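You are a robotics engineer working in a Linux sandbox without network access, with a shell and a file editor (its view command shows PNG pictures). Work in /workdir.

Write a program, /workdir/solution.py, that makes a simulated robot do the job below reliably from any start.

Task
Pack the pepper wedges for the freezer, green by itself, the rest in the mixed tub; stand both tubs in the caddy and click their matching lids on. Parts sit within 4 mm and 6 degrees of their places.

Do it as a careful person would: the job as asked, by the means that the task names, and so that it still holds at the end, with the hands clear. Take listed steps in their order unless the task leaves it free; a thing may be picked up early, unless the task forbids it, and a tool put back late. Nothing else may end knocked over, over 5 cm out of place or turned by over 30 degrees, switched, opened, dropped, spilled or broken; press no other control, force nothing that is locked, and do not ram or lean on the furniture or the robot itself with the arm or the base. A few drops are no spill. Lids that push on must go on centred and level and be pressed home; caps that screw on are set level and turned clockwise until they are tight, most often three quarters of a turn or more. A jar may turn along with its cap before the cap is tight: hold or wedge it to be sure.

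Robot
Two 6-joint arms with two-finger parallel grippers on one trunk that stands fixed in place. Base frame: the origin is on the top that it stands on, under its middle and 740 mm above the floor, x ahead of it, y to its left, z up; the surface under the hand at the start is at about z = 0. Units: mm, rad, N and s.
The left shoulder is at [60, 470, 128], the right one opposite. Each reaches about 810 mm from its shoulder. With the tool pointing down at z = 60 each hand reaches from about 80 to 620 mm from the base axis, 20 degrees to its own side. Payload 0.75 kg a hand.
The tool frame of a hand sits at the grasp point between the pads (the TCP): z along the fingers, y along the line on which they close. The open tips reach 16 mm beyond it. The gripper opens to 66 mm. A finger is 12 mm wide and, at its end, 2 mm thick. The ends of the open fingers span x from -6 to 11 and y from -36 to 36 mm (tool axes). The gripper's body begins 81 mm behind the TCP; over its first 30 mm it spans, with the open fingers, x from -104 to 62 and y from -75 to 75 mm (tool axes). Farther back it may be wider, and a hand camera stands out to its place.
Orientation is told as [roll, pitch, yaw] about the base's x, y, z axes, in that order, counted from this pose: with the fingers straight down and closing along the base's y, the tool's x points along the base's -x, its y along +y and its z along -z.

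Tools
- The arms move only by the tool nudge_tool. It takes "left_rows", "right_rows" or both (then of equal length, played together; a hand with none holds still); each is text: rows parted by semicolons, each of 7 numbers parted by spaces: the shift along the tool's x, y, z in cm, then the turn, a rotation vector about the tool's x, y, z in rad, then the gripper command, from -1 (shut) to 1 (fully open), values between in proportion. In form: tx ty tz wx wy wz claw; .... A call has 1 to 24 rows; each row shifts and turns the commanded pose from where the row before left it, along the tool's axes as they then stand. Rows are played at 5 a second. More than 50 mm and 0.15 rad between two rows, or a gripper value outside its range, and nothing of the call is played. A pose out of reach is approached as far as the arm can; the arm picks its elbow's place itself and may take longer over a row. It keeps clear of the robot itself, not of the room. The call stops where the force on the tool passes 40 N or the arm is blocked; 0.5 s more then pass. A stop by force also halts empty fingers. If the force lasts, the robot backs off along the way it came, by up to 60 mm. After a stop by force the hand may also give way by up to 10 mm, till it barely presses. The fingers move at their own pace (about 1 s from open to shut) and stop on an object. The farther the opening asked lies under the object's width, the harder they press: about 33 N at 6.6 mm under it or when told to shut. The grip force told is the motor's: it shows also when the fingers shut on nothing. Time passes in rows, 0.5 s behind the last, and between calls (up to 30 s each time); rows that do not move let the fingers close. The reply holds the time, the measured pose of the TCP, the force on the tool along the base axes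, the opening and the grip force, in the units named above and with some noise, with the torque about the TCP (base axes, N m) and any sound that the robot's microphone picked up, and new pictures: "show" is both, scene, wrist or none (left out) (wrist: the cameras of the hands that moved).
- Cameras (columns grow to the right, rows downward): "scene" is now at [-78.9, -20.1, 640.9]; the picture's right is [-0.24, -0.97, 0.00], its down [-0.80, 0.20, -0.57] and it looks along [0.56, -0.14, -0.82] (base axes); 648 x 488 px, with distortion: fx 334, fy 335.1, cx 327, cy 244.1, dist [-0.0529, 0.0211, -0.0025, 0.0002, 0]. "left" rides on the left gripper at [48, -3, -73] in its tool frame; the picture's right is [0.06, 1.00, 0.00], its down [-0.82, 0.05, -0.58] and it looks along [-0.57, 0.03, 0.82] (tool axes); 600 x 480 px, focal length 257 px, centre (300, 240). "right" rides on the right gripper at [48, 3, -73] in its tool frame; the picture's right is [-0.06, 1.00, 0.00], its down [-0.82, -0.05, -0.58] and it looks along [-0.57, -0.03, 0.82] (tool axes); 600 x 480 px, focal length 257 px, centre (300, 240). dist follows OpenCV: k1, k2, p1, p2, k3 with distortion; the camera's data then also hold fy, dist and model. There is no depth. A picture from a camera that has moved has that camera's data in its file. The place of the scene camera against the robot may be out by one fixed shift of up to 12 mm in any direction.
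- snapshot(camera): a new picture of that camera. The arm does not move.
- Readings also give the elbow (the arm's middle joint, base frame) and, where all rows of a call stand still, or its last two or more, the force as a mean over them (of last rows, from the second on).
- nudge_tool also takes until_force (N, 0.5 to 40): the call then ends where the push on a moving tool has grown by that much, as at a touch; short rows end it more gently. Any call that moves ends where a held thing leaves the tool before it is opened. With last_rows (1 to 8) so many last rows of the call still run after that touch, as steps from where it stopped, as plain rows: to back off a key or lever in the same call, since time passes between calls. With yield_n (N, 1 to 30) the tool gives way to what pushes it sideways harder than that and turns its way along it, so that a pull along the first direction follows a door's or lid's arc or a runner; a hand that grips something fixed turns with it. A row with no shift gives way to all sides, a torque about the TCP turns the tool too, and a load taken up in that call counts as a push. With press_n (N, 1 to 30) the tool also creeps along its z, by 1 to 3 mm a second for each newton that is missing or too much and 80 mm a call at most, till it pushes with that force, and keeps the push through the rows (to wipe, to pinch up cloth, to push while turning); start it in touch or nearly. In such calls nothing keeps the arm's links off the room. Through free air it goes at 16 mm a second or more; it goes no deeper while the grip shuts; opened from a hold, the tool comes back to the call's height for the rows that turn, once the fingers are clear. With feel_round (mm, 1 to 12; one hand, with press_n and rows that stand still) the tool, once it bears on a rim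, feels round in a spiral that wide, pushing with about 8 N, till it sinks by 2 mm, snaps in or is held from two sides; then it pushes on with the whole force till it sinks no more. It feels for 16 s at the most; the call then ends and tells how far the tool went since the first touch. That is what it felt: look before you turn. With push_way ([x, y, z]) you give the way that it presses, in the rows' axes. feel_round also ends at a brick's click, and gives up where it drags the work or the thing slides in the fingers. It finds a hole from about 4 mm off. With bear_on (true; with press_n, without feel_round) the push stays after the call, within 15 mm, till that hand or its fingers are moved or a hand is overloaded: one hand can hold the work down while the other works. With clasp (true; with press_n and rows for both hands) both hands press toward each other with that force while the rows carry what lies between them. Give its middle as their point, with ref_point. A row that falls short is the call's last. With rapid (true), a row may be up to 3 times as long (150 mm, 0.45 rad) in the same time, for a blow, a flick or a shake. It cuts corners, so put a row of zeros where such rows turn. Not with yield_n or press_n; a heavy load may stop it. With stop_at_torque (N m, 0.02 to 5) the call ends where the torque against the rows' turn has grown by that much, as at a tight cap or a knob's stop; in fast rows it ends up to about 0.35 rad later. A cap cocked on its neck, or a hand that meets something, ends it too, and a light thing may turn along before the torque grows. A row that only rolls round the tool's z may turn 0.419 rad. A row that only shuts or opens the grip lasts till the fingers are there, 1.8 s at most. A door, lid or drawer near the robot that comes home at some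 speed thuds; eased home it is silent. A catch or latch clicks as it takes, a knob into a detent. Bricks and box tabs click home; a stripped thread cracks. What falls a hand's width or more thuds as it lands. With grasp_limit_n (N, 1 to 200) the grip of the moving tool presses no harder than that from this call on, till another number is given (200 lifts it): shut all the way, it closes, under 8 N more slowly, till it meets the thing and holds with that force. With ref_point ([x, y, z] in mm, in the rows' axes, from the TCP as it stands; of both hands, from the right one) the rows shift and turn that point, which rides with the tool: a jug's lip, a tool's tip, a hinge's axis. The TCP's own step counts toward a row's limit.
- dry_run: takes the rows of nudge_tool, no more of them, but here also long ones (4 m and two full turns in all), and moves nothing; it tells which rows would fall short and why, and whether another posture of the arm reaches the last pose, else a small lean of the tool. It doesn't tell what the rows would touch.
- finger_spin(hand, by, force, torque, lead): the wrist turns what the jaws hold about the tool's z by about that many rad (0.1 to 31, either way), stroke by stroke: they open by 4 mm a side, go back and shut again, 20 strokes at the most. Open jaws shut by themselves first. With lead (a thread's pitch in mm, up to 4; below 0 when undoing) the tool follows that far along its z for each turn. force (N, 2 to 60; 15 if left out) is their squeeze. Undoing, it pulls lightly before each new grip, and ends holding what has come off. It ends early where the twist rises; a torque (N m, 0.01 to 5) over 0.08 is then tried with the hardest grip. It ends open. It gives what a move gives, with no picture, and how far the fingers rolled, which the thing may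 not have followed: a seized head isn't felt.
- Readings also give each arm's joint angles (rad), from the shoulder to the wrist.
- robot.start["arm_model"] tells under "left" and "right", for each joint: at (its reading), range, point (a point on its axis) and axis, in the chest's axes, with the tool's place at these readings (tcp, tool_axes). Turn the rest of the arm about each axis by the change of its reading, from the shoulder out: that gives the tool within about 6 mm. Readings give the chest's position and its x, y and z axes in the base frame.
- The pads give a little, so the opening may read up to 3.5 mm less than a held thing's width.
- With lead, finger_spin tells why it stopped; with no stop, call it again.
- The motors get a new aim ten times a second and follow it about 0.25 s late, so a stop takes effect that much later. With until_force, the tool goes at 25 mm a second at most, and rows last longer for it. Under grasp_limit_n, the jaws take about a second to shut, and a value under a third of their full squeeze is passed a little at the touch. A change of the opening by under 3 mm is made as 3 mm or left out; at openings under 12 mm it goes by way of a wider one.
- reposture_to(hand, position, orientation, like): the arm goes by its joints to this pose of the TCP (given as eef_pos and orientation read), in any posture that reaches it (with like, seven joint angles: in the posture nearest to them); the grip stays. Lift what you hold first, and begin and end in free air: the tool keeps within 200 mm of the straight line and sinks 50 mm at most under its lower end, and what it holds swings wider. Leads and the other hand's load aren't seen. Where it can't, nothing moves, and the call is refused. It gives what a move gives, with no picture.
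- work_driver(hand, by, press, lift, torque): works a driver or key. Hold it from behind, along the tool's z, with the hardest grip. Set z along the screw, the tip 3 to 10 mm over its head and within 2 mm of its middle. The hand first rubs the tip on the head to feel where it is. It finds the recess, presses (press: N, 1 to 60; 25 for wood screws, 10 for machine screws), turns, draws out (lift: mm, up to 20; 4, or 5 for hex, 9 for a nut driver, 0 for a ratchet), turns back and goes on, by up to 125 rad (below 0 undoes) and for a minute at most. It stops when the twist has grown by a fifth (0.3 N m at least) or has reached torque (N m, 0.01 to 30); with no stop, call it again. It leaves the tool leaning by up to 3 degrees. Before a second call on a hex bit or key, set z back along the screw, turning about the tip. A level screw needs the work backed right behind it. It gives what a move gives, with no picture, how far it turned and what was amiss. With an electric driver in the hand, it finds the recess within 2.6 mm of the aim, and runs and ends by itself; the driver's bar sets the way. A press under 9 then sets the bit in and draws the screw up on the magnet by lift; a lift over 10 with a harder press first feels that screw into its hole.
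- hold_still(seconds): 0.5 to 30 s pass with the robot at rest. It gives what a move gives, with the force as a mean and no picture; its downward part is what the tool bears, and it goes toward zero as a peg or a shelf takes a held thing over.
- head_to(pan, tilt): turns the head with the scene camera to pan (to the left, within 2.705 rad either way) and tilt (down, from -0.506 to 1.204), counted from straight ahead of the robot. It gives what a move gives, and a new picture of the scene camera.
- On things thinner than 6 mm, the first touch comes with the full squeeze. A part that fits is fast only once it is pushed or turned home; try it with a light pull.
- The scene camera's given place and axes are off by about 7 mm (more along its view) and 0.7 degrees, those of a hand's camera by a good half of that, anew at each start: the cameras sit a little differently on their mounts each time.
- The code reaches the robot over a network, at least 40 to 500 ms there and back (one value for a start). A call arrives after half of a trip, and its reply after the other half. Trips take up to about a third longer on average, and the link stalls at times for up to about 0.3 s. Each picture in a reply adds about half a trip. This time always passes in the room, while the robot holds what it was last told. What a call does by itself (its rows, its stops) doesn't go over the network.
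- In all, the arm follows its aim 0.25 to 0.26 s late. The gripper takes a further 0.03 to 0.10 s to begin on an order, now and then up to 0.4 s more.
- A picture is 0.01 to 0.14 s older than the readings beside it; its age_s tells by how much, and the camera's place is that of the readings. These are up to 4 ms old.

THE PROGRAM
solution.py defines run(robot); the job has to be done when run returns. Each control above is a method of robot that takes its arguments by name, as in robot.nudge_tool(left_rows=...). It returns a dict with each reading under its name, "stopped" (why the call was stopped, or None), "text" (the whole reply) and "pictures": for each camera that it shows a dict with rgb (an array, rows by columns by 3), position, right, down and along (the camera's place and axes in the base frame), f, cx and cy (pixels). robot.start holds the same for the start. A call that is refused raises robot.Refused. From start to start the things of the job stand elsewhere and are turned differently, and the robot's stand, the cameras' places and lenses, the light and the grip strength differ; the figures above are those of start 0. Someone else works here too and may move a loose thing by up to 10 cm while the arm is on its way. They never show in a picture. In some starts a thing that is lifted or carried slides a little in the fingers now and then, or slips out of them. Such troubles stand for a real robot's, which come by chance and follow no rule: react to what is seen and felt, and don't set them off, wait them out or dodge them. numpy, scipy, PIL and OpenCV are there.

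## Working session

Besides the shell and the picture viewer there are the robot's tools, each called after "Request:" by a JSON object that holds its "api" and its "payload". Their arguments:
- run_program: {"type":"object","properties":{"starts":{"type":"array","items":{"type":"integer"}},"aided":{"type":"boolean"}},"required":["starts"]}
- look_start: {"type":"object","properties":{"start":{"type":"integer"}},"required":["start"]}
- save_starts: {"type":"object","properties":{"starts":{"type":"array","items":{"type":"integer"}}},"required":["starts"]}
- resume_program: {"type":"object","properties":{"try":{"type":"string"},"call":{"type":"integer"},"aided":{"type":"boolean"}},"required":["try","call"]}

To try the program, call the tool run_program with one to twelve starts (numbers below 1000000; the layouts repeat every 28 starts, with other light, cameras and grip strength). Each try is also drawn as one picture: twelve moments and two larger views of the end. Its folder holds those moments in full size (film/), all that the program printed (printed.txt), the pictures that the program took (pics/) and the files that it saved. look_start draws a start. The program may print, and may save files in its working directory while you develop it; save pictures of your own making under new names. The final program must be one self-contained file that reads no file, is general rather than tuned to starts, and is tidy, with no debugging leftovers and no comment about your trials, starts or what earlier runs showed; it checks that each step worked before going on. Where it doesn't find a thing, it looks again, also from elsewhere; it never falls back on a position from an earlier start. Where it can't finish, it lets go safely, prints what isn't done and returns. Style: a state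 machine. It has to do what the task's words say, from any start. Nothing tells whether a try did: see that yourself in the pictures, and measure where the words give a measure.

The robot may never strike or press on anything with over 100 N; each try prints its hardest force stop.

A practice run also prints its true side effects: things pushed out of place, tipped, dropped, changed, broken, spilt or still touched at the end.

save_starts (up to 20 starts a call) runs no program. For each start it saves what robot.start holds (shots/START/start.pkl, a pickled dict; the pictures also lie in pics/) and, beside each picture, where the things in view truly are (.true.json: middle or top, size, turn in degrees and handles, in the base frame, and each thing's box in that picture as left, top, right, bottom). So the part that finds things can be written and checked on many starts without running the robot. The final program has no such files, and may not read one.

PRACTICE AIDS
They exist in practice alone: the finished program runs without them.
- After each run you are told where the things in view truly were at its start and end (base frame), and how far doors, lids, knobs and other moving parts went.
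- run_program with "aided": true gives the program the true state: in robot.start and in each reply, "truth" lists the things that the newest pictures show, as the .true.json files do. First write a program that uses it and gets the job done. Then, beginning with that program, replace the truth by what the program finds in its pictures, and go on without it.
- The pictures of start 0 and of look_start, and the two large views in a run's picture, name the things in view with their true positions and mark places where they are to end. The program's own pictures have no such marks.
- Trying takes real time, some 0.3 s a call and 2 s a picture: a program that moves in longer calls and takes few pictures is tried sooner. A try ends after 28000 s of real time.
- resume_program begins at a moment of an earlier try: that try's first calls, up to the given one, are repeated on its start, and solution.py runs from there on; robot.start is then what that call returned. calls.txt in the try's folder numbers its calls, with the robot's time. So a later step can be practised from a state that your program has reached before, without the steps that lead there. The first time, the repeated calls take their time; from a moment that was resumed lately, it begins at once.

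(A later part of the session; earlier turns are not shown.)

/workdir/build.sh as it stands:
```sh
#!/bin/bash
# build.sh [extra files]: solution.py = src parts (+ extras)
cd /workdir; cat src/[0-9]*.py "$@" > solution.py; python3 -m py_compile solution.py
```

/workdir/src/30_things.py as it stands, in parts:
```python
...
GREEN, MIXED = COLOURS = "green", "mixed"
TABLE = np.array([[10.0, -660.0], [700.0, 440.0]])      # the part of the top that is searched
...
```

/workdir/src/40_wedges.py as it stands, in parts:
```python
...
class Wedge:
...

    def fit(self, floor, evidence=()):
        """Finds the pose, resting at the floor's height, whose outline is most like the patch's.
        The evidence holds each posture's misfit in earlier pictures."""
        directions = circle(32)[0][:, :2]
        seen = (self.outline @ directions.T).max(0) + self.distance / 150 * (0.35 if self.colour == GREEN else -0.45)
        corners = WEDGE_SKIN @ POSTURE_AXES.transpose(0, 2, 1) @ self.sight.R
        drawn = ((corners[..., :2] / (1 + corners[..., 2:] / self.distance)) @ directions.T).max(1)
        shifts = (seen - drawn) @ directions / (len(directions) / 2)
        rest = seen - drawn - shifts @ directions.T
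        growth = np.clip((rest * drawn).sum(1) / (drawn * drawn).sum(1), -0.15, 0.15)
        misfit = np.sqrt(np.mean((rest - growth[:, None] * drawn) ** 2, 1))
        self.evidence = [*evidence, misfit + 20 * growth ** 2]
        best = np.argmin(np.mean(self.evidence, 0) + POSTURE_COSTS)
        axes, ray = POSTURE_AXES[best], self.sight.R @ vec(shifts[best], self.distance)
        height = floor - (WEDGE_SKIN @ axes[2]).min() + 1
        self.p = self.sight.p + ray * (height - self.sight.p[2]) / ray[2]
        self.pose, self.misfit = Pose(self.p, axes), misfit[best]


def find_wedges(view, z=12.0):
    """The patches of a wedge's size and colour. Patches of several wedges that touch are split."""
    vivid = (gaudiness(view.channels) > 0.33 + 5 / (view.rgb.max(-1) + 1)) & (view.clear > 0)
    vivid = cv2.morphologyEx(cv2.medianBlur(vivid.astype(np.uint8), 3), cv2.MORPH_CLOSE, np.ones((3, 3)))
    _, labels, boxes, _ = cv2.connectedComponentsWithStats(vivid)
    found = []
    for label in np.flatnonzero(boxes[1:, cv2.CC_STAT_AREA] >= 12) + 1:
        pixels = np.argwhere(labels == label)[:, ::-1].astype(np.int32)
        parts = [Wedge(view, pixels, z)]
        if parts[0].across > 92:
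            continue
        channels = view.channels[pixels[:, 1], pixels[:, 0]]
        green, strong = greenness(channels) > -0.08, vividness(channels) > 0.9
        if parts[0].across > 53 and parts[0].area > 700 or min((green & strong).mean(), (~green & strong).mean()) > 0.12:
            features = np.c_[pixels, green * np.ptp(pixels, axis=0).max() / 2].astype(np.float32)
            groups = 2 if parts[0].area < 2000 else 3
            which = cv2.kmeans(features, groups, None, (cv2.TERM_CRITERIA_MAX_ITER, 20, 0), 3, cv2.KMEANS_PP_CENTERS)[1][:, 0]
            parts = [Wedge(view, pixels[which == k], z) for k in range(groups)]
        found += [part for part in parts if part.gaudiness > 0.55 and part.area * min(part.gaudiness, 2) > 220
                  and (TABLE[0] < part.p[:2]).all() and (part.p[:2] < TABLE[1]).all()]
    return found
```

```bash
cd /workdir; cat src/70_job.py
```

```text
# ----------------------------------------------------------------------------- the job

WEDGES_EACH = 3         # by the leaflet
HEAD_PANS, HEAD_TILT = (-0.2, -0.65, 0.3), 0.95
SOFT_GRIP, FIRM_GRIP = 6, 200
WEDGE_LEEWAY = 10.5     # a fingertip may come down on the board's edge
MOST_STEPS, MOST_SEARCHES, MOST_TRIES = 200, 3, 7


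def camera_error(view, places, pixels):
    """The shift and turn of a camera under which known places fall on their pixels."""
    given = view.camera

    def error(change):
        return Pose(12 * change[:3], turn(0.014 * change[3:]))

    def misses(change):
        view.camera = given * error(change)
        return np.r_[(view.project(places) - pixels).ravel() / 2, change / 1.5]

    change = least_squares(misses, np.zeros(6), loss="soft_l1").x
    view.camera = given
    return error(change)


class Load:
    """What a hand holds: the thing, its pose in the hand's axes, and the width at which it was gripped."""

    def __init__(self, thing, held, width):
        self.thing, self.held, self.width = thing, held, width
        self.is_wedge, self.setbacks = isinstance(thing, Wedge), 0

    @property
    def points(self):
        return self.held.of(WEDGE_SKIN if self.is_wedge else self.thing.hull)


class Job:
    """The state machine. Each state is a method that does one step, checks it and gives the next state."""

    def __init__(self, robot):
        self.link = Link(robot)
        self.left, self.right = Arm(self.link, "left"), Arm(self.link, "right")
        self.table = Table([self.left.shoulder, self.right.shoulder])
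        self.arm, self.load, self.wedge, self.colour = self.right, None, None, GREEN
        self.packed = {colour: 0 for colour in COLOURS}
        self.tries = []         # where the taking of a wedge has been tried in vain, and along which line
        self.handovers = []     # where the left hand has laid wedges down for the right one
        self.scene_error, self.landmarks = None, {}
        self.lid_hand, self.lid_pitch = None, 0.0
        self.surveyed, self.searches = False, 0

    def run(self):
        """Steps through the states. When the steps run out it withdraws, if it can with an empty hand."""
        state = self.survey
        for steps_left in range(MOST_STEPS, 0, -1):
            if steps_left <= (2 if self.load else 8):
                state = self.withdraw
            try:
                state = state()
            except (Setback, self.link.robot.Refused) as trouble:
                print(f"Setback: {trouble}")
                state = self.recover
            if not state:
                break
        self.report()

    # ------------------------------------------------------------------------- moving and looking

    @property
    def points(self):
        """Points round the working hand and its load."""
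        opening = max(self.arm.opening, (self.arm.claw + 1) * FULL_OPENING / 2)
        return np.vstack([hand_points(opening)] + ([self.load.points] if self.load else []))

    @property
    def carried(self):
        return [self.load.thing] if self.load else []

    def travel(self, goal):
        hazards = self.table.hazards(self.load.thing) if self.load and self.load.is_wedge else ()
        self.arm.follow(self.table.route(self.arm, goal, self.points, self.carried, hazards), 30 if self.load else 45)

    def park(self):
        home = Pose([280, np.sign(self.arm.shoulder[1]) * 490, 260], hand_axes(0))
        if self.arm.miss(home) > 30:
            self.travel(home)

    def use(self, arm):
        """Makes an arm the working one, the other being out of its way."""
        self.arm = self.left if arm is self.right else self.right
        self.park()
        self.arm = arm

    def look(self):
        view = self.arm.look()
        self.table.hide_leaflets(view)
        if self.load and self.load.is_wedge:
            view.hide(view.tool.of(self.load.points), 14)
        return view

    def look_from_above(self, place, height, aside=0.0):
        self.travel(viewpoint(self.arm, self.table, place, height, self.points, self.carried, aside))
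        return self.look()

    def sight(self, view, thing):
        """Notes a thing's pose from a hand's picture. Tells whether it shows, and close enough to be exact."""
        fit = thing.find(view)
        if not fit:
            return False
        if apart(fit.pose.p, view.tool.p) > 85:
            thing.note(view, fit)
            return False
        if thing.askew:
            floor = float(self.table.floor(fit.pose.p))
            thing.move_to(fit.pose)
            if fit.pose.lean < 0.07 and abs(fit.pose.p[2] - floor) < 6:
                thing.put(standing(fit.pose.of(thing.middle * UP), floor, fit.pose.yaw))
        else:
            thing.move_to((fit.pose if thing.z else self.arm.level(view, fit)).upright(thing.middle))
        return True

    def inspect(self, thing, height):
        """Goes above a thing, following it if it has been moved, and gives the picture that shows it."""
        higher = 0
        for _ in range(4):
            place = thing.pose.p
            view = self.look_from_above(place, height + higher + 45 * thing.askew, higher / 30)
            if self.sight(view, thing):
                return view
            higher = 0 if apart(place, thing.pose.p) > 10 else higher + 40
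        raise self.miss_of(thing)

    def miss_of(self, thing):
        if thing.base:
            thing.lose(thing.pose)
        return Setback(f"the {thing.name} is not where it was")

    def approach(self, update, plan, standoff, leeway=0.0):
        """Takes the open hand to the grasp that plan() gives, once it still holds after
        update(view) has had a picture from just before it. Gives that grasp."""
        for looks in range(5):
            grasp = plan()
            if looks and self.arm.miss(grasp * Pose([0, 0, -standoff])) < 12:
                self.arm.follow([grasp * Pose([0, 0, -standoff / 2])], 20)
                self.arm.settle(grasp * Pose([0, 0, -standoff / 2]), 2.8)
                self.arm.land(grasp, leeway)
                return grasp
            self.travel(grasp * Pose([0, 0, -standoff]))
            update(self.look())
        raise Setback("the grasp keeps shifting")

    def take(self, thing, grasp, least, most):
        """Lifts a thing clear, if the fingers have shut on it at a likely width."""
        self.surveyed = False
        if not least < self.arm.opening < most:
            raise Setback(f"the fingers have shut at {self.arm.opening:.0f} mm")
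        hand = Pose(vec(grasp.p[:2], self.arm.pose.p[2]), grasp.R)
        self.load = Load(thing, hand.inv() * thing.pose, self.arm.opening)
        self.arm.rise(30, 12)
        self.check_load()

    def check_load(self):
        if self.arm.opening < self.load.width / 3:
            raise Setback("the load has slipped out")

    def refit_load(self, view):
        """Measures how the load lies in the fingers. It can slide and turn only in the plane of the pads."""
        load, view = self.load, copy.copy(view)
        view.camera = self.arm.mount
        guesses = [load.held.shifted(slid * UP) for slid in (-4, 0, 5, 10)]
        fit = best_fit(view, load.thing.shape, guesses, 0.2, (4, 1.5, 6, 0.03, 0.1, 0.01))
        if fit:
            load.held = fit.pose

    def let_go(self, spare, rise):
        """Opens a little, lest the fingertips drag what they touch, and wider as the hand draws back."""
        opening = self.arm.opening
        self.arm.grip(opening + 8)
        self.load = None
        self.arm.spread(opening + spare)
        self.arm.follow([self.arm.pose * Pose([0, 0, -rise])], 15)

    # ------------------------------------------------------------------------- states: finding things

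    def survey(self):
        """Finds everything with the head's camera, both hands out of the way."""
        table = self.table
        self.use(self.right)
        self.park()
        missing, wedges = [thing for thing in table.things if not thing.base], None
        for pan in HEAD_PANS:
            picture = self.link.call("head_to", pan=pan, tilt=HEAD_TILT)["pictures"]["scene"]
            if self.landmarks and not self.scene_error:
                self.scene_error = self.register(View(picture))
            view = View(picture)
            view.camera = view.camera * (self.scene_error or Pose([0, 0, 0]))
            found = find_leaflets(view)
            table.leaflets = found + [old for old in table.leaflets if all(apart(old.p, new.p) > 300 for new in found)]
            table.hide_leaflets(view)
            for thing in list(missing):
                fit = thing.find(view)
                if fit:
                    thing.note(view, fit)
                    missing.remove(thing)
            for lid in table.lids.values():
                if lid.base and table.caddy not in missing and not lid.fills_place(view):
                    lid.lose(lid.pose)
            if wedges is None:
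                wedges = [wedge for wedge in table.loose_wedges(view) if table.lies_on_top(view, wedge)]
            if table.leaflets and not missing:
                break
        table.wedges, self.surveyed = wedges, True
        for thing in missing:
            thing.askew = thing in table.vessels and bool(thing.pose)
        if any(not thing.pose for thing in table.things[1:]):
            return self.search if self.searches < MOST_SEARCHES else self.withdraw
        return self.choose if self.scene_error else self.measure

    def register(self, view):
        """How the head's camera is out, going by the places that the hands have measured."""
        self.table.hide_leaflets(view)
        fits = [(place, thing.find(view)) for thing, place in self.landmarks.items()]
        pairs = [(place, view.project(fit.pose.p)) for place, fit in fits if fit and apart(place, fit.pose.p) < 45]
        return camera_error(view, *map(np.array, zip(*pairs))) if pairs else Pose([0, 0, 0])

    def measure(self):
        """Looks at the large things from close by, which also shows how the arms' readings are out."""
        for thing in (self.table.board, self.table.caddy, *self.table.tubs.values()):
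            if thing.pose and thing not in self.landmarks:
                self.use(self.left if thing is self.table.board else self.right)
                self.inspect(thing, 135)
                self.landmarks[thing] = thing.pose.p
        return self.survey

    def search(self):
        """Looks for what is missing from all over the table, with the hands' cameras."""
        table, self.searches = self.table, self.searches + 1
        for arm, places in ((self.left, ((200, 280), (380, 200), (200, 60))),
                            (self.right, ((200, -80), (380, -100), (250, -300), (460, -450)))):
            self.use(arm)
            arm.spread(FULL_OPENING)
            for place in places:
                view = self.look_from_above(vec(place, 0), 160 + 30 * self.searches, 0.8 * (self.searches - 1))
                for thing in table.things:
                    fit = not thing.pose and thing.find(view)
                    if fit:
                        thing.note(view, fit)
                table.wedges += [wedge for wedge in table.loose_wedges(view) if wedge.whole and apart(wedge.p, view.tool.p) < 220
                                 and table.lies_on_top(view, wedge) and all(apart(wedge.p, other.p) > 35 for other in table.wedges)]
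        return self.choose if self.scene_error else self.survey

    def failed_at(self, place):
        return [line for there, line in self.tries if apart(there, place) < 25]

    def needs_relay(self, place):
        """Whether a wedge at a place is one for the left hand to bring nearer to the right one."""
        return (lean_needed(self.right, place) > max(0.07, lean_needed(self.left, place) + 0.03)
                and all(apart(place, spot) > 25 for spot in self.handovers))

    def choose(self):
        """Picks the next step: the wedges first, then the tubs, then the lids."""
        table = self.table
        wedges = [wedge for wedge in table.wedges if not table.lids[wedge.colour].base and len(self.failed_at(wedge.p)) < MOST_TRIES]
        if wedges:
            far = [wedge for wedge in wedges if self.needs_relay(wedge.p)]
            direct = [wedge for wedge in wedges if wedge not in far]
            relay = far and (not direct or self.arm is self.left and self.relay_spot(3.5) is not None)
            self.wedge = max(far if relay else direct,
                             key=lambda wedge: table.room(wedge.p * [1, 1, 0], [wedge]) - 40 * len(self.failed_at(wedge.p)))
            self.use(self.left if relay else self.right)
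            return self.pick_wedge
        if not self.surveyed:
            return self.survey
        if min(self.packed.values()) < WEDGES_EACH and self.searches < 2 and not table.caddy.riders:
            return self.search
        self.use(self.right)
        for self.colour in COLOURS:
            if not table.tubs[self.colour].base:
                return self.pick_tub
        for self.colour in COLOURS:
            if not table.lids[self.colour].base:
                return self.sight_lid
        return self.withdraw

    # ------------------------------------------------------------------------- states: wedges

    def pick_wedge(self):
        arm, table = self.arm, self.table
        failed, line = self.failed_at(self.wedge.p), np.zeros(3)
        self.tries.append((self.wedge.p, line))

        def plan():
            grasp, opening = wedge_grasp(arm, table, self.wedge, failed)
            line[:] = grasp.R[:, 1]
            arm.spread(opening)
            return grasp

        arm.spread(46)
        self.wedge.evidence = []
        self.recognise(self.look_from_above(self.wedge.p, 105, 0.8 * len(failed)))
        grasp = self.approach(self.recognise, plan, 42, WEDGE_LEEWAY)
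        table.wedges.remove(self.wedge)
        arm.press(2, 1.2)       # the floor is felt more surely than seen
        width = np.ptp(self.wedge.pose.of(WEDGE_SKIN) @ arm.pose.R[:, 1])
        for _ in range(2):
            if arm.grip(0, SOFT_GRIP) < width + 4:
                break
            arm.rise(2)     # the tips may drag on the floor
        self.take(self.wedge, grasp, 3.5, 39)
        self.tries.pop()
        return self.drop_wedge if arm is self.right else self.relay_wedge

    def recognise(self, view):
        """Finds the wanted wedge, those round it and the slab that it lies on or near in a hand's picture."""
        table, wanted = self.table, self.wedge
        slab = table.caddy if table.caddy.holds(wanted.p, 25) else table.board
        fit = slab.find(view)
        if fit and fit.shown > 0.3 and fit.errors[:3].max() < 2:
            slab.move_to(standing(self.arm.level(view, fit).p, 0, fit.pose.yaw))
        seen = [wedge for wedge in table.loose_wedges(view) if wedge.whole and apart(wedge.p, wanted.p) < 130]
        table.wedges.remove(wanted)
        for wedge in seen:
            floor = table.floor(wedge.p + 9 * circle(8)[0]).mean()
            wedge.fit(floor)
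            if apart(wedge.p, wanted.p) < 8:
                wedge.fit(floor, wanted.evidence)
        seen = [wedge for wedge in seen if wedge.misfit < 2.5]
        table.wedges = [old for old in table.wedges if all(apart(old.p, new.p) > 22 for new in seen)] + seen
        self.wedge = min(seen, key=lambda wedge: apart(wedge.p, wanted.p) + 10 * (wedge.colour != wanted.colour), default=None)
        if not self.wedge or apart(self.wedge.p, wanted.p) > 35:
            raise Setback("a wedge is not where it was")

    def relay_spot(self, most_cost):
        """A free place that both arms reach, on the board if there is one, or None if each is too awkward."""
        spots = self.table.free_spots(34, self.carried)
        costs = sum(np.maximum(apart(spots, arm.shoulder) - 540, 0) / scale for arm, scale in ((self.right, 10), (self.left, 15)))
        costs = costs + np.maximum(205 - spots[:, 0], 0) / 12 + (spots[:, 2] == 0) + apart(spots, vec(250, 0)) / 100
        return spots[np.argmin(costs)] if len(spots) and costs.min() < most_cost else None

    def lay_wedge(self, pose):
        """Lays the wedge on the floor under a pose of the hand."""
        goal = over_floor(self.table, pose, np.vstack([self.load.points, tip_points(self.load.width) + 3 * UP]), 1.5)
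        self.travel(goal.shifted(25 * UP))
        self.arm.land(goal, WEDGE_LEEWAY)
        self.check_load()
        self.load.thing.p = goal.of(self.load.held.p)
        self.table.wedges.append(self.load.thing)
        self.let_go(14, 35)

    def relay_wedge(self):
        """Lays the wedge down where the right hand can take it, turned to suit that hand."""
        spot = self.relay_spot(12)
        if spot is None:
            raise Setback("there is no free place to hand a wedge over")
        self.handovers.append(spot)
        poses = [self.arm.within_reach(Pose(spot + 20 * UP, hand_axes(self.right.outward(spot) + yaw))) for yaw in (0, np.pi)]
        self.lay_wedge(min(poses, key=self.arm.strain))
        return self.choose

    def drop_wedge(self):
        arm, colour = self.arm, self.load.thing.colour
        tub = self.table.tubs[colour]
        before = tub.contents(self.inspect(tub, 125))
        goal = release_in_tub(arm, self.table, tub, before, self.load.width + 8)
        arm.settle(goal * Pose([0, 0, -38]), 3.5)
        arm.follow([goal], 14)
        self.check_load()
        self.let_go(8, 125 - goal.p[2])
        view = self.look()
        self.sight(view, tub)
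        if sum((apart(before, place) > 3.5).all() for place in tub.contents(view)) < 14:
            raise Setback(f"the wedge does not show in the {tub.name}")
        self.packed[colour] += 1
        return self.choose

    # ------------------------------------------------------------------------- states: tubs

    def in_well(self, tub):
        return not tub.askew and apart(self.table.caddy.wells, tub.pose.p).min() < 9 and abs(tub.pose.p[2] - WELL_FLOOR) < 7

    def pick_tub(self):
        arm, table, tub = self.arm, self.table, self.table.tubs[self.colour]

        def update(view):
            if not self.sight(view, tub):
                raise self.miss_of(tub)

        def plan():
            return easiest(arm, [(cost + 2.0 * (apart(inside, hand.of([PAD, 0, TIP])) < 18).any(), hand)
                                 for cost, hand in turned_options(arm, table, tub, tub.pose, hold)])

        arm.spread(40)
        self.inspect(table.caddy, 135)
        inside = tub.contents(self.inspect(tub, 125))
        if self.in_well(tub):
            tub.put(standing(tub.pose.p, WELL_FLOOR), table.caddy)
            return self.choose
        ends = tub.pose, standing(table.caddy.well(self.colour), WELL_FLOOR)
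        holds = [(8 * pitch ** 2, tub_hold(flip, pitch)) for flip in (-1, 1) for pitch in PITCHES]
        hold = cheapest([(cost + sum(cheapest(turned_options(arm, table, tub, end, hold))[0] for end in ends), hold)
                         for cost, hold in holds])[1]
        arm.spread(28)
        grasp = self.approach(update, plan, 45)
        arm.grip(0, FIRM_GRIP)
        self.take(tub, grasp, 0.7, 6)
        return self.set_tub

    def carry_to(self, place):
        """The pose of the hand in which its load stands at a place."""
        load = self.load
        return easiest(self.arm, turned_options(self.arm, self.table, load.thing,
                                                standing(place, place[2], (self.arm.pose * load.held).yaw), load.held.inv()))

    def set_tub(self):
        arm, caddy, tub = self.arm, self.table.caddy, self.load.thing
        for looks in range(5):
            goal = self.carry_to(caddy.well(tub.colour))
            if looks and arm.miss(goal.shifted(34 * UP)) < 10:
                break
            self.travel(goal.shifted(34 * UP))
            view = self.look()
            self.refit_load(view)
            fit = caddy.refit(view, 0.2, (8, 8, 2, 0.012, 0.012, 0.05))
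            if not fit:
                raise self.miss_of(caddy)
            caddy.move_to(fit.pose.upright(RING_HEIGHT / 2))
        arm.settle(goal.shifted(25 * UP), 1.8, 12)
        arm.follow([goal.shifted(4 * UP)], 8)
        arm.press(3, 1.4)
        self.check_load()
        if arm.pose.p[2] - goal.p[2] > 8:
            raise Setback(f"the {tub.name} does not sink into its well")
        tub.put(standing(caddy.well(tub.colour), WELL_FLOOR), caddy)
        self.let_go(18, 40)
        arm.spread(40)
        self.inspect(tub, 125)
        if not self.in_well(tub):
            raise self.miss_of(tub)
        return self.choose

    # ------------------------------------------------------------------------- states: lids

    def on_tub(self, lid, pose):
        return norm(pose.p - self.table.tubs[lid.colour].pose.of(LID_SEAT * UP)) < 14

    def sight_lid(self):
        """Finds the lid's handle, and a pitch of the hand that suits both taking it and pressing it on.
        A lid that lies askew or in an awkward place is moved first."""
        arm, table, lid = self.arm, self.table, self.table.lids[self.colour]
        arm.spread(40)
        was_askew = lid.askew
        lid.align(self.inspect(lid, 95))
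        if lid.clicked and self.on_tub(lid, lid.pose):
            lid.put(lid.pose.upright(lid.middle), table.tubs[lid.colour])
        if was_askew and not lid.askew:
            return self.choose
        taking = [(8 * pitch ** 2 + cheapest(lid_grasps(arm, table, lid, pitch))[0], pitch) for pitch in PITCHES]
        cost, self.lid_pitch = cheapest([(cost + cheapest(lid_seats(arm, table, table.tubs[self.colour], pitch))[0], pitch)
                                         for cost, pitch in taking])
        if lid.askew or not lid.moved and (cost > cheapest(taking)[0] + 9 or cheapest(taking)[0] > 9):
            self.lid_pitch, self.lid_hand, lid.moved = cheapest(taking)[1], None, True
            return self.pick_lid
        return self.sight_tub

    def sight_tub(self):
        """Measures the tub from the pose in which the hand will come back with the lid."""
        arm, tub = self.arm, self.table.tubs[self.colour]
        arm.spread(50)
        for looks in range(5):
            hover = easiest(arm, lid_seats(arm, self.table, tub, self.lid_pitch)).shifted(28 * UP)
            if looks and arm.miss(hover) < 10:
                self.lid_hand = arm.pose
                return self.pick_lid
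            self.travel(hover)
            if not self.sight(self.look(), tub):
                self.inspect(tub, 150)
        raise self.miss_of(tub)

    def pick_lid(self):
        arm, lid = self.arm, self.table.lids[self.colour]
        planned_at = lid.pose.p

        def update(view):
            if not self.sight(view, lid) or apart(lid.pose.p, planned_at) > 30:
                raise self.miss_of(lid)
            lid.align(view)

        def plan():
            return arm.within_reach(easiest(arm, lid_grasps(arm, self.table, lid, self.lid_pitch)), 0)

        arm.spread(34)
        grasp = self.approach(update, plan, 44)
        arm.grip(0, FIRM_GRIP)
        self.take(lid, grasp, 8, 16)
        return self.press_lid if self.lid_hand else self.put_down

    def press_lid(self):
        """Lowers the lid onto the tub and presses it home. If it rides on the rim, it is tried a little to each side."""
        arm, lid = self.arm, self.load.thing
        tub = self.table.tubs[lid.colour]
        self.travel(self.lid_hand)
        for shift in [0 * UP, *(2.5 * circle(6)[0][[0, 3, 1, 4, 2, 5]])]:
            self.refit_load(self.look())
            seat = standing(tub.pose.p + shift, tub.pose.p[2] + LID_SEAT, (self.lid_hand * self.load.held).yaw)
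            goal, self.link.clicked = seat * self.load.held.inv(), False
            arm.lower(goal.shifted(9 * UP))
            arm.follow([goal.shifted(2 * UP)], 5)
            self.check_load()
            for force, seconds, lowest, highest in ((5, 1, -4, 8), (15, 2, -4, 4), (28, 2, -4, 3)):
                if not self.link.clicked and lowest < arm.pose.p[2] - goal.p[2] < highest:
                    arm.press(force, seconds)
            sunk = goal.p[2] - arm.pose.p[2]
            arm.touch()
            if self.link.clicked:
                lid.put(seat, tub)
                lid.clicked = True
                self.let_go(14, 40)
                return self.check_lid
            arm.follow([goal.shifted(25 * UP)], 12)
            if sunk > 4:
                raise Setback(f"the {tub.name} is not under its lid")
        raise Setback(f"the {lid.name} does not click on")

    def check_lid(self):
        lid = self.table.lids[self.colour]
        self.arm.spread(40)
        self.arm.follow([self.lid_hand.shifted(30 * UP)])
        fit = lid.refit(self.look(), lid.least, (20, 20, 20, 0.03, 0.03, 0.1))
        if not fit or not self.on_tub(lid, fit.pose):
            raise self.miss_of(lid)
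        return self.choose

    # ------------------------------------------------------------------------- states: trouble, and the end

    def recover(self):
        """Puts down what the hand still holds, in a free place or else right where it is, and gets the hand clear."""
        arm, load, self.surveyed = self.arm, self.load, False
        if load and arm.grip(0) > load.width / 3:
            load.setbacks += 1
            if load.setbacks < 3:
                return self.put_down
            arm.touch(3, 5)
        if load and not load.is_wedge:
            load.thing.lose(arm.pose * load.held)
        if load or arm.pose.p[2] < 95:
            self.let_go(10, max(95 - arm.pose.p[2], 20))
        return self.survey

    def put_down(self):
        arm, table, load = self.arm, self.table, self.load
        spots = table.free_spots(34 if load.is_wedge else 70, self.carried)
        if not len(spots):
            raise Setback("there is no free place to put a thing down")
        reach = apart(spots, arm.shoulder)
        awkward = np.abs(reach - np.clip(reach, 230, 500)) + np.maximum(200 - spots[:, 0], 0) + 5 * spots[:, 2]
        spot = spots[np.argmin(apart(spots, arm.pose.p) + 3 * awkward)]
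        if load.is_wedge:
            self.lay_wedge(viewpoint(arm, table, spot, 20, self.points, self.carried))
        else:
            self.travel(self.carry_to(spot).shifted(35 * UP))
            self.refit_load(self.look())
            goal = self.carry_to(spot)
            arm.follow([goal.shifted(20 * UP), goal.shifted(4 * UP)], 10)
            arm.press(3, 1.4)
            load.thing.put(standing(spot, spot[2], (goal * load.held).yaw))
            self.let_go(14, 45)
        return self.survey

    def withdraw(self):
        """Lowers what is still held till it touches, lets go, and takes both hands away."""
        if self.load:
            self.arm.touch(3, 5)
            self.let_go(14, 45)
        self.use(self.right)
        self.park()

    def report(self):
        table = self.table
        undone = [f"{len(table.wedges)} wedges lie loose"] * bool(table.wedges)
        undone += [f"only {count} wedges were seen into the {colour} tub" for colour, count in self.packed.items() if count < WEDGES_EACH]
        undone += [f"the {tub.name} is not in the caddy" for tub in table.tubs.values() if not tub.base]
        undone += [f"the {lid.name} is not on" for lid in table.lids.values() if not lid.base]
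        print("Not done: " + "; ".join(undone) if undone else "Done: both tubs are packed, in the caddy and shut.")


def run(robot):
    Job(robot).run()
```

```bash
cd /workdir; python3 - <<'E'
p='src/40_wedges.py'
s=open(p).read()
old="""        found += [part for part in parts if part.gaudiness > 0.55 and part.area * min(part.gaudiness, 2) > 220
                  and (TABLE[0] < part.p[:2]).all() and (part.p[:2] < TABLE[1]).all()]
"""
new="""        found += [part for part in parts if part.likely and (TABLE[0] < part.p[:2]).all() and (part.p[:2] < TABLE[1]).all()]
"""
assert old in s
s=s.replace(old,new)
old="""    def fit(self, floor, evidence=()):
"""
new='''    @property
    def likely(self):
        """Whether it is large and gaudy enough. Small, dull warm spots are found on other food too."""
        return self.area > 100 and self.gaudiness > 0.55 and (self.colour == GREEN or self.area * self.gaudiness > 220)

    def fit(self, floor, evidence=()):
'''
s=s.replace(old,new)
open(p,'w').write(s)
E
cat dev/t_wedges.py; time python3 dev/t_wedges.py 2>&1 | tail -40
```

```text
"""recall of wedges in stored pictures: python3 dev/t_wedges.py [srcdir]"""
import sys
sys.path.insert(0,'/workdir/dev')
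src=sys.argv[1] if len(sys.argv)>1 else 'src'
code=open('/workdir/dev/data.py').read().replace("exec(open('/workdir/dev/lib.py').read())","exec(open('/workdir/dev/lib.py').read().replace('/workdir/src/','/workdir/%s/'))"%src)
exec(code)
import collections
N=collections.Counter(); bad=[]; areas=collections.defaultdict(list)
def judge(tag,f,v,T,W,scene):
    TW=[t for t in T if 'pepper wedge' in t['name']]
    tubs=[t for t in T if 'tub' in t['name']]
    for t in TW:
        if any(apart(t['centre'],u['centre'])<55 for u in tubs) or t['centre'][2]>30: continue
        px=v.project(vec(t['centre'])+np.r_[[[0,0,0]],22*circle(8)[0]])
        if not v.shows(px).all() or not scene and apart(t['centre'],v.camera.p)>170: continue
        if (v.sample(v.rgb,px)[1:].max(-1)<55).sum()>1: continue   # behind a hand
        c=t['name'].split()[0]; near=[w for w in W if apart(w.p,t['centre'])<(38 if scene else 30) and (w.colour==GREEN)==(c=='green')]
        N[tag,c,'n']+=1
        if not near: N[tag,c,'miss']+=1; bad.append((f,c,t['centre']))
        else:
            w=min(near,key=lambda w:apart(w.p,t['centre']))
            if t['foot_top_z'][1]-t['foot_top_z'][0]<17: areas[tag,c].append(w.area)
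            if not scene:
                w.fit(t['foot_top_z'][0]); areas[tag+' misfit',c].append(w.misfit)
    for w in W:
        if all(apart(w.p,t['centre'])>40 for t in TW) and (scene or w.whole and all(apart(w.p,u['centre'])>45 for u in tubs) and apart(w.p,v.camera.p)<170 and w.p[0]<430): N[tag,'false','n']+=1; bad.append((f,'false '+w.colour,np.round(w.p)))
def scene(tag,f,T):
    v=View(load(f)); tb=Table([vec(60,470,128),vec(60,-470,128)]); tb.leaflets=find_leaflets(v); tb.hide_leaflets(v)
    for th in tb.things:
        fit=th.find(v); N[tag,th.name,'n']+=1
        if fit: th.note(v,fit)
        else: N[tag,th.name,'miss']+=1
    judge(tag,f,v,T,[w for w in tb.loose_wedges(v) if tb.lies_on_top(v,w)],True)
for s in sorted(os.listdir('shots'),key=int):
    scene('start scene',f'shots/{s}/pics/000_scene.png',json.load(open(f'shots/{s}/pics/000_scene.true.json'))['things'])
    f=f'shots/{s}/pics/000_left.png'; v=View(load(f)); judge('start hand',f,v,json.load(open(f[:-4]+'.true.json'))['things'],find_wedges(v),False)
for run in sorted(glob.glob('runs/0[12][0-9]_start*')):
    if int(run[5:8])<19 or not os.path.exists(run+'/log.pkl'): continue
    Ls=looks(run); n=int(run.split('start')[1])
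    if os.path.exists(f'shots/{n}'): scene('run scene',Ls[0]['file'],json.load(open(f'shots/{n}/pics/000_scene.true.json'))['things'])
    for L in Ls:
        if L['state']=='pick_wedge' and L['truth']: v=view_of(L,run); judge('run hand',L['file'],v,L['truth'],find_wedges(v),False)
for k in sorted({k[:2] for k in N}): 
    a=areas.get(k); m=areas.get((k[0]+' misfit',k[1]))
    print(k,N[k+('n',)],'miss',N[k+('miss',)],a and np.percentile(a,[0,5,50,95]).round(),m and np.percentile(m,[50,95,100]))
for b in bad: print(*b)
('run hand', 'green') 272 miss 0 [401. 617. 708. 809.] [0.46 0.86 6.71]
('run hand', 'orange') 95 miss 0 [598. 702. 796. 848.] [0.45 0.64 1.22]
('run hand', 'red') 95 miss 1 [556. 639. 755. 833.] [0.42 0.57 0.69]
('run hand', 'yellow') 103 miss 0 [540. 657. 750. 797.] [0.47 0.62 0.73]
('run scene', 'board') 20 miss 0 None None
('run scene', 'caddy') 20 miss 0 None None
('run scene', 'green') 59 miss 0 [293. 451. 551. 708.] None
('run scene', 'green tub') 20 miss 0 None None
('run scene', "green tub's lid") 20 miss 4 None None
('run scene', 'mixed tub') 20 miss 0 None None
('run scene', "mixed tub's lid") 20 miss 0 None None
('run scene', 'orange') 20 miss 0 [501. 529. 589. 673.] None
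('run scene', 'red') 20 miss 0 [658. 666. 719. 768.] None
('run scene', 'yellow') 19 miss 0 [349. 378. 699. 849.] None
('start hand', 'green') 94 miss 1 [581. 590. 690. 764.] [0.49 1.09 3.9 ]
('start hand', 'orange') 50 miss 0 [435. 696. 760. 830.] [0.39 0.66 1.16]
('start hand', 'red') 10 miss 0 [678. 685. 781. 807.] [0.4  0.81 0.99]
('start hand', 'yellow') 34 miss 0 [563. 593. 680. 736.] [0.51 0.83 1.12]
('start scene', 'board') 68 miss 0 None None
('start scene', 'caddy') 68 miss 0 None None
('start scene', 'green') 185 miss 0 [336. 450. 573. 661.] None
('start scene', 'green tub') 68 miss 0 None None
('start scene', "green tub's lid") 68 miss 4 None None
('start scene', 'mixed tub') 68 miss 0 None None
('start scene', "mixed tub's lid") 68 miss 0 None None
('start scene', 'orange') 68 miss 0 [392. 469. 594. 672.] None
('start scene', 'red') 68 miss 0 [609. 640. 698. 810.] None
('start scene', 'yellow') 62 miss 1 [224. 394. 613. 804.] None
shots/5/pics/000_scene.png yellow [465.0, 83.0, 18.0]
shots/1014/pics/000_left.png green [325.0, 144.0, 23.0]
runs/022_start21/pics/127_right.png red [225.0, 39.0, 15.0]
real	2m4.905s
user	2m2.033s
sys	0m1.526s
```

```bash
cd /workdir; cp -r src tmp/src_v6; ./build.sh dev/hook.py; cat dev/hook.py
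```

```text
# ===== dev instrumentation (not part of the final program) =====
import pickle as _pk, time as _tm, traceback as _tb
np.set_printoptions(linewidth=200,suppress=True,precision=1)
_LOG=[]; _T={}; _VERB=True
def _P(*a):
    if _VERB: print(*a)
def _truth(name,near=None):
    c=[t for t in _T.get('now',[]) if name in t['name']]
    if near is not None: c.sort(key=lambda t:apart(t['centre'],near))
    return c[0] if c else None
def _wrap(cls,name,after=None,before=None):
    f=getattr(cls,name)
    def g(self,*a,**k):
        b=before and before(self,*a,**k)
        r=f(self,*a,**k)
        if after: after(self,r,b,*a,**k)
        return r
    g.__name__=name; setattr(cls,name,g)
def _call(self,r,b,name,**k):
    _T['n']=_T.get('n',0)+1
    if _T['n']>700 or _tm.time()-_T.setdefault('t0',_tm.time())>3000: raise RuntimeError('dev cap')
    if r.get('truth'): _T['now']=r['truth']
    _LOG.append(dict(state=_T.get('state'),n=_T['n'],name=name,args=k,reply={a:v for a,v in r.items() if a!='pictures'}))
    if r.get('stopped') or r.get('heard'): _P('   !',_T['n'],name,r.get('stopped'),r.get('heard'))
_wrap(Link,'call',_call)
for _n in 'survey measure search pick_wedge relay_wedge drop_wedge pick_tub set_tub sight_lid sight_tub pick_lid press_lid check_lid recover put_down withdraw'.split():
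    _wrap(Job,_n,before=lambda self,_n=_n:_T.update(state=_n) or print(f"[{_T.get('n',0)}] t={self.link.now['t']:.0f} {_n} {self.arm.side}",(self.wedge.colour,self.wedge.p) if _n=='pick_wedge' else ''))
def _follow(self,r,b,goals,*a,**k):
    _LOG[-1]['follow']=(self.side,goals[-1].p,goals[-1].R,self.pose.p,self.pose.R,b)
    _P(f'     {_T["n"]} to',goals[-1].p,len(goals),'miss',self.pose.p-goals[-1].p,'%.1f'%np.degrees(norm(turn_of(self.pose.R@goals[-1].R.T))),'lean %.0f tw %.1f'%(np.degrees(goals[-1].lean),self.twist(goals[-1])),'F',self.reading('force'))
_wrap(Arm,'follow',_follow,lambda self,*a,**k:self.pose.p)
_wrap(Arm,'grip',lambda self,r,b,*a,**k:_P('     grip',a,r))
_wrap(Arm,'press',lambda self,r,b,*a:_P('     press',a,r,'moved',self.pose.p-b,'F',self.reading('force')),lambda self,*a:self.pose.p)
_wrap(Arm,'level',lambda self,r,b,view,fit,*a:_P('     level tilt',np.degrees(self.sightings[-1][3:6]),'rise %.1f'%self.sightings[-1][6],'trust %.0f'%(self.sightings[-1][2]/1000),'merit %.2f'%fit.merit))
def _sight(self,r,b,view,thing):
    t=_truth({'board':'board','caddy':'caddy'}.get(thing.name,'lid' if 'lid' in thing.name else thing.name.replace(' tub',' pepper tub')),thing.pose.p)
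    _P('     sight',thing.name,r,thing.pose.p,t and thing.pose.p[:2]-t['centre'][:2],'merit %.2f'%(_T['fit'].merit if _T['fit'] else -1),'askew'*thing.askew)
_wrap(Job,'sight',_sight)
_wrap(Thing,'find',lambda self,r,b,view:_T.update(fit=r))
_wrap(Caddy,'refit',lambda self,r,b,view,*a:_P('     caddy refit',r and (r.pose.p-self.pose.p,'%.2f'%r.merit)))
_wrap(Arm,'look',lambda self,r,b:_LOG[-1].update(look=dict(tool=(r.tool.p,r.tool.R),camera=(r.camera.p,r.camera.R),mm=self.mount_merit)))
def _rec(self,r,b,view):
    w=self.wedge; t=_truth('wedge',w.p)
    _P('     wedge',w.p,'axis z %.1f crown z %.1f misfit %.1f'%(w.pose.R[2,1],w.pose.R[2,2],w.misfit),t and (w.p-t['centre'],t['foot_top_z']))
_wrap(Job,'recognise',_rec)
def _refit(self,r,b,view):
    d=b.inv()*self.load.held; _P('     load shift',d.p,np.degrees(turn_of(d.R)))
_wrap(Job,'refit_load',_refit,lambda self,view:self.load.held)
def _survey(self,r,b):
    _P('     wedges',[(w.colour[0],*np.round(w.p[:2]).astype(int).tolist(),_truth('wedge',w.p) and int(apart(w.p,_truth('wedge',w.p)['centre']))) for w in self.table.wedges],'leaflets',[L.p[:2] for L in self.table.leaflets])
_wrap(Job,'survey',_survey)
import builtins as _bi
_OUT=[]
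def print(*a):
    s=' '.join(map(str,a)); _OUT.append(s)
    if s.startswith(('Setback','Done','Not done','Traceback')): _bi.print(f"[{_T.get('n')} {_T.get('state')}]",s[:2000 if s[0]=='T' else 170])
def run(robot):
    t0=_tm.process_time(); job=Job(robot)
    try: job.run()
    except Exception: print(_tb.format_exc())
    _bi.print('calls',_T['n'],'t',job.link.now['t'],'cpu %.0f'%(_tm.process_time()-t0),'MB',__import__('resource').getrusage(0).ru_maxrss//1024)
    open('trace.txt','w').write('\n'.join(_OUT))
    _pk.dump(_LOG,open('log.pkl','wb'))
```

Request:
{"api": "run_program", "payload": {"starts": [1041,1018,22,23,24], "aided": true}}

```text
start 1041: the program ran to its end; ended at 505 s after 280 calls; force stops 0; side effects: none; picture: runs/025_start1041/film.png
truly, at the start (base frame, mm): freezer caddy middle [287.0, -168.0, 11.0], turned 36.0 degrees; green pepper tub middle [308.0, -357.0, 27.0], turned -90.0 degrees; mixed pepper tub middle [463.0, -383.0, 27.0], turned -85.0 degrees; green pepper wedge middle [246.0, 48.0, 18.0], turned -56.0 degrees; green pepper wedge middle [297.0, 64.0, 18.0], turned -127.0 degrees; green pepper wedge middle [479.0, -72.0, 8.0], turned -49.0 degrees; red pepper wedge middle [275.0, 153.0, 18.0], turned -154.0 degrees; orange pepper wedge middle [363.0, 33.0, 18.0], turned 95.0 degrees; yellow pepper wedge middle [465.0, 83.0, 18.0], turned 45.0 degrees; tub lid middle [461.0, -542.0, 13.0], turned 139.0 degrees; tub lid middle [259.0, -497.0, 13.0], turned -22.0 degrees; small white chopping board middle [353.0, 67.0, 5.0], turned -98.0 degrees; rice ball middle [303.0, 279.0, 23.0], turned -90.0 degrees; rice ball middle [373.0, 289.0, 23.0], turned -20.0 degrees; oblong plate middle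 [373.0, 284.0, 6.0], turned -90.0 degrees; rice ball middle [443.0, 279.0, 23.0], turned 50.0 degrees
truly, at the end (base frame, mm): freezer caddy middle [288.0, -167.0, 11.0], turned 36.0 degrees; green pepper tub middle [334.0, -133.0, 31.0], turned -74.0 degrees; mixed pepper tub middle [240.0, -201.0, 31.0], turned -35.0 degrees; green pepper wedge middle [352.0, -129.0, 16.0], turned -141.0 degrees; green pepper wedge middle [336.0, -125.0, 23.0], turned -133.0 degrees; green pepper wedge middle [320.0, -150.0, 16.0], turned -134.0 degrees; red pepper wedge middle [230.0, -221.0, 16.0], turned 53.0 degrees; orange pepper wedge middle [256.0, -199.0, 16.0], turned -26.0 degrees; yellow pepper wedge middle [228.0, -183.0, 17.0], turned 109.0 degrees; tub lid middle [334.0, -133.0, 65.0], turned -144.0 degrees; tub lid middle [240.0, -201.0, 65.0], turned 36.0 degrees; pepper roaster middle [358.0, 509.0, 16.0], turned -90.0 degrees; rice ball middle [303.0, 279.0, 23.0], turned -90.0 degrees; rice ball middle [373.0, 289.0, 23.0], turned -20.0 degrees; oblong plate middle [373.0, 284.0, 6.0], turned -90.0 degrees; rice ball middle [443.0, 279.0, 23.0], turned 50.0 degrees
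[280 withdraw] Done: both tubs are packed, in the caddy and shut.
calls 280 t 505.1 cpu 28 MB 161

start 1018: the program ran to its end; ended at 549 s after 290 calls; force stops 0; side effects: none; picture: runs/025_start1018/film.png
truly, at the start (base frame, mm): freezer caddy middle [321.0, -124.0, 11.0], turned -89.0 degrees; green pepper tub middle [143.0, -239.0, 27.0], turned 120.0 degrees; mixed pepper tub middle [367.0, -315.0, 27.0], turned -89.0 degrees; green pepper wedge middle [118.0, 119.0, 12.0], turned 19.0 degrees; green pepper wedge middle [291.0, 158.0, 18.0], turned -137.0 degrees; green pepper wedge middle [416.0, -2.0, 8.0], turned -91.0 degrees; red pepper wedge middle [139.0, 179.0, 13.0], turned 149.0 degrees; orange pepper wedge middle [203.0, 25.0, 12.0], turned 88.0 degrees; yellow pepper wedge middle [381.0, 132.0, 12.0], turned -45.0 degrees; tub lid middle [539.0, -438.0, 13.0], turned -46.0 degrees; tub lid middle [334.0, -459.0, 13.0], turned 171.0 degrees; small white chopping board middle [249.0, 98.0, 5.0], turned -95.0 degrees; leaflet middle [572.0, -114.0, 133.0], turned -89.0 degrees; rice ball middle [393.0, 329.0, 23.0], turned 50.0 degrees; rice ball middle [323.0, 339.0, 23.0], turned -20.0 degrees; rice ball middle [253.0, 329.0, 23.0], turned -90.0 degrees
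truly, at the end (base frame, mm): freezer caddy middle [318.0, -125.0, 11.0], turned -90.0 degrees; green pepper tub middle [317.0, -67.0, 31.0], turned 121.0 degrees; mixed pepper tub middle [316.0, -183.0, 31.0], turned -76.0 degrees; green pepper wedge middle [321.0, -61.0, 25.0], turned -109.0 degrees; green pepper wedge middle [324.0, -55.0, 16.0], turned -108.0 degrees; orange pepper wedge middle [299.0, -198.0, 16.0], turned 32.0 degrees; tub lid middle [317.0, -67.0, 65.0], turned 90.0 degrees; tub lid middle [316.0, -183.0, 65.0], turned -91.0 degrees; pepper roaster middle [308.0, 559.0, 16.0], turned -90.0 degrees; rice ball middle [323.0, 339.0, 23.0], turned -20.0 degrees; rice ball middle [253.0, 329.0, 23.0], turned -90.0 degrees; oblong plate middle [323.0, 334.0, 6.0], turned -90.0 degrees; rice ball middle [393.0, 329.0, 23.0], turned 50.0 degrees; leaflet middle [582.0, 539.0, 133.0], turned -90.0 degrees
[290 withdraw] Done: both tubs are packed, in the caddy and shut.
calls 290 t 548.9 cpu 30 MB 161

start 22: the program ran to its end; ended at 553 s after 312 calls; force stops 0; side effects: none; picture: runs/025_start22/film.png
truly, at the start (base frame, mm): freezer caddy middle [200.0, -113.0, 11.0], turned 94.0 degrees; green pepper tub middle [248.0, -306.0, 27.0], turned -90.0 degrees; mixed pepper tub middle [396.0, -315.0, 27.0], turned -94.0 degrees; green pepper wedge middle [130.0, 72.0, 18.0], turned 137.0 degrees; green pepper wedge middle [247.0, 163.0, 18.0], turned 51.0 degrees; green pepper wedge middle [363.0, 57.0, 8.0], turned 117.0 degrees; red pepper wedge middle [96.0, 115.0, 13.0], turned 34.0 degrees; orange pepper wedge middle [252.0, 74.0, 18.0], turned -91.0 degrees; yellow pepper wedge middle [278.0, 219.0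, 13.0], turned -61.0 degrees; tub lid middle [384.0, -154.0, 13.0], turned 14.0 degrees; tub lid middle [313.0, -460.0, 13.0], turned -13.0 degrees; small white chopping board middle [221.0, 133.0, 5.0], turned -85.0 degrees; leaflet middle [572.0, -85.0, 133.0], turned -92.0 degrees; rice ball middle [253.0, 329.0, 23.0], turned -90.0 degrees; rice ball middle [323.0, 339.0, 23.0], turned -20.0 degrees; rice ball middle [393.0, 329.0, 23.0], turned 50.0 degrees
truly, at the end (base frame, mm): freezer caddy middle [200.0, -114.0, 11.0], turned 94.0 degrees; green pepper tub middle [197.0, -59.0, 31.0], turned -57.0 degrees; mixed pepper tub middle [206.0, -174.0, 31.0], turned -50.0 degrees; green pepper wedge middle [199.0, -52.0, 24.0], turned 85.0 degrees; red pepper wedge middle [186.0, -163.0, 22.0], turned -37.0 degrees; yellow pepper wedge middle [206.0, -194.0, 16.0], turned -101.0 degrees; tub lid middle [197.0, -59.0, 65.0], turned 94.0 degrees; tub lid middle [206.0, -174.0, 65.0], turned 95.0 degrees; pepper roaster middle [308.0, 559.0, 16.0], turned -90.0 degrees; rice ball middle [323.0, 339.0, 23.0], turned -20.0 degrees; rice ball middle [253.0, 329.0, 23.0], turned -90.0 degrees; oblong plate middle [323.0, 334.0, 6.0], turned -90.0 degrees; rice ball middle [393.0, 329.0, 23.0], turned 50.0 degrees; leaflet middle [582.0, 539.0, 133.0], turned -90.0 degrees; cored green pepper middle [328.0, 776.0, 38.0], turned -78.0 degrees; cored red pepper middle [416.0, 775.0, 38.0], turned -90.0 degrees
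[312 withdraw] Done: both tubs are packed, in the caddy and shut.
calls 312 t 553.0 cpu 30 MB 161

start 23: the program ran to its end; ended at 916 s after 515 calls; force stops 0; side effects: none; picture: runs/025_start23/film.png
truly, at the start (base frame, mm): freezer caddy middle [278.0, -132.0, 11.0], turned 146.0 degrees; green pepper tub middle [231.0, -315.0, 27.0], turned -98.0 degrees; mixed pepper tub middle [395.0, -352.0, 27.0], turned 0.0 degrees; green pepper wedge middle [178.0, 110.0, 8.0], turned -10.0 degrees; green pepper wedge middle [268.0, 199.0, 8.0], turned 6.0 degrees; green pepper wedge middle [367.0, 19.0, 12.0], turned -73.0 degrees; red pepper wedge middle [217.0, 174.0, 18.0], turned 161.0 degrees; orange pepper wedge middle [334.0, 121.0, 18.0], turned 140.0 degrees; yellow pepper wedge middle [388.0, 207.0, 8.0], turned 20.0 degrees; tub lid middle [460.0, -471.0, 13.0], turned -178.0 degrees; tub lid middle [223.0, -454.0, 13.0], turned -103.0 degrees; small white chopping board middle [323.0, 104.0, 5.0], turned -90.0 degrees; leaflet middle [576.0, -150.0, 133.0], turned -89.0 degrees; rice ball middle [393.0, 329.0, 23.0], turned 50.0 degrees; rice ball middle [323.0, 339.0, 23.0], turned -20.0 degrees; rice ball middle [253.0, 329.0, 23.0], turned -90.0 degrees
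truly, at the end (base frame, mm): freezer caddy middle [274.0, -139.0, 11.0], turned 146.0 degrees; green pepper tub middle [226.0, -109.0, 31.0], turned -63.0 degrees; mixed pepper tub middle [322.0, -174.0, 31.0], turned -16.0 degrees; red pepper wedge middle [329.0, -173.0, 23.0], turned -6.0 degrees; yellow pepper wedge middle [301.0, -171.0, 16.0], turned -180.0 degrees; tub lid middle [226.0, -109.0, 65.0], turned -39.0 degrees; tub lid middle [322.0, -174.0, 65.0], turned 143.0 degrees; pepper roaster middle [308.0, 559.0, 16.0], turned -90.0 degrees; rice ball middle [323.0, 339.0, 23.0], turned -20.0 degrees; rice ball middle [253.0, 329.0, 23.0], turned -90.0 degrees; oblong plate middle [323.0, 334.0, 6.0], turned -90.0 degrees; rice ball middle [393.0, 329.0, 23.0], turned 50.0 degrees; leaflet middle [582.0, 539.0, 133.0], turned -90.0 degrees
[250 set_tub] Setback: the caddy is not where it was
[271 set_tub] Setback: the caddy is not where it was
[293 set_tub] Setback: the caddy is not where it was
[315 set_tub] Setback: the caddy is not where it was
[337 set_tub] Setback: the caddy is not where it was
[359 set_tub] Setback: the caddy is not where it was
[381 set_tub] Setback: the caddy is not where it was
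[403 set_tub] Setback: the caddy is not where it was
[425 set_tub] Setback: the caddy is not where it was
[515 withdraw] Done: both tubs are packed, in the caddy and shut.
calls 515 t 916.2 cpu 54 MB 166

start 24: the program ran to its end; ended at 642 s after 335 calls; force stops 0; side effects: none; picture: runs/025_start24/film.png
truly, at the start (base frame, mm): freezer caddy middle [322.0, -105.0, 11.0], turned -90.0 degrees; green pepper tub middle [146.0, -293.0, 27.0], turned -135.0 degrees; mixed pepper tub middle [378.0, -298.0, 27.0], turned -97.0 degrees; green pepper wedge middle [206.0, 99.0, 18.0], turned 132.0 degrees; green pepper wedge middle [343.0, 206.0, 8.0], turned 13.0 degrees; green pepper wedge middle [464.0, 123.0, 8.0], turned -55.0 degrees; red pepper wedge middle [230.0, 152.0, 18.0], turned -99.0 degrees; orange pepper wedge middle [298.0, 119.0, 18.0], turned 86.0 degrees; yellow pepper wedge middle [407.0, 226.0, 8.0], turned 44.0 degrees; tub lid middle [485.0, -453.0, 13.0], turned -55.0 degrees; tub lid middle [245.0, -447.0, 13.0], turned 7.0 degrees; small white chopping board middle [323.0, 104.0, 5.0], turned -90.0 degrees; rice ball middle [393.0, 329.0, 23.0], turned 50.0 degrees; rice ball middle [323.0, 339.0, 23.0], turned -20.0 degrees; rice ball middle [253.0, 329.0, 23.0], turned -90.0 degrees; oblong plate middle [323.0, 334.0, 6.0], turned -90.0 degrees
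truly, at the end (base frame, mm): freezer caddy middle [314.0, -108.0, 11.0], turned -91.0 degrees; green pepper tub middle [314.0, -51.0, 31.0], turned -138.0 degrees; mixed pepper tub middle [312.0, -167.0, 31.0], turned -86.0 degrees; green pepper wedge middle [321.0, -36.0, 16.0], turned -117.0 degrees; orange pepper wedge middle [296.0, -181.0, 16.0], turned 37.0 degrees; yellow pepper wedge middle [330.0, -166.0, 16.0], turned -164.0 degrees; tub lid middle [314.0, -51.0, 65.0], turned 90.0 degrees; tub lid middle [312.0, -167.0, 65.0], turned 89.0 degrees; pepper roaster middle [308.0, 559.0, 16.0], turned -90.0 degrees; rice ball middle [323.0, 339.0, 23.0], turned -20.0 degrees; rice ball middle [253.0, 329.0, 23.0], turned -90.0 degrees; oblong plate middle [323.0, 334.0, 6.0], turned -90.0 degrees; rice ball middle [393.0, 329.0, 23.0], turned 50.0 degrees; leaflet middle [582.0, 539.0, 133.0], turned -90.0 degrees
[126 pick_wedge] Setback: the fingers have shut at 0 mm
[335 withdraw] Done: both tubs are packed, in the caddy and shut.
calls 335 t 642.2 cpu 34 MB 162
```

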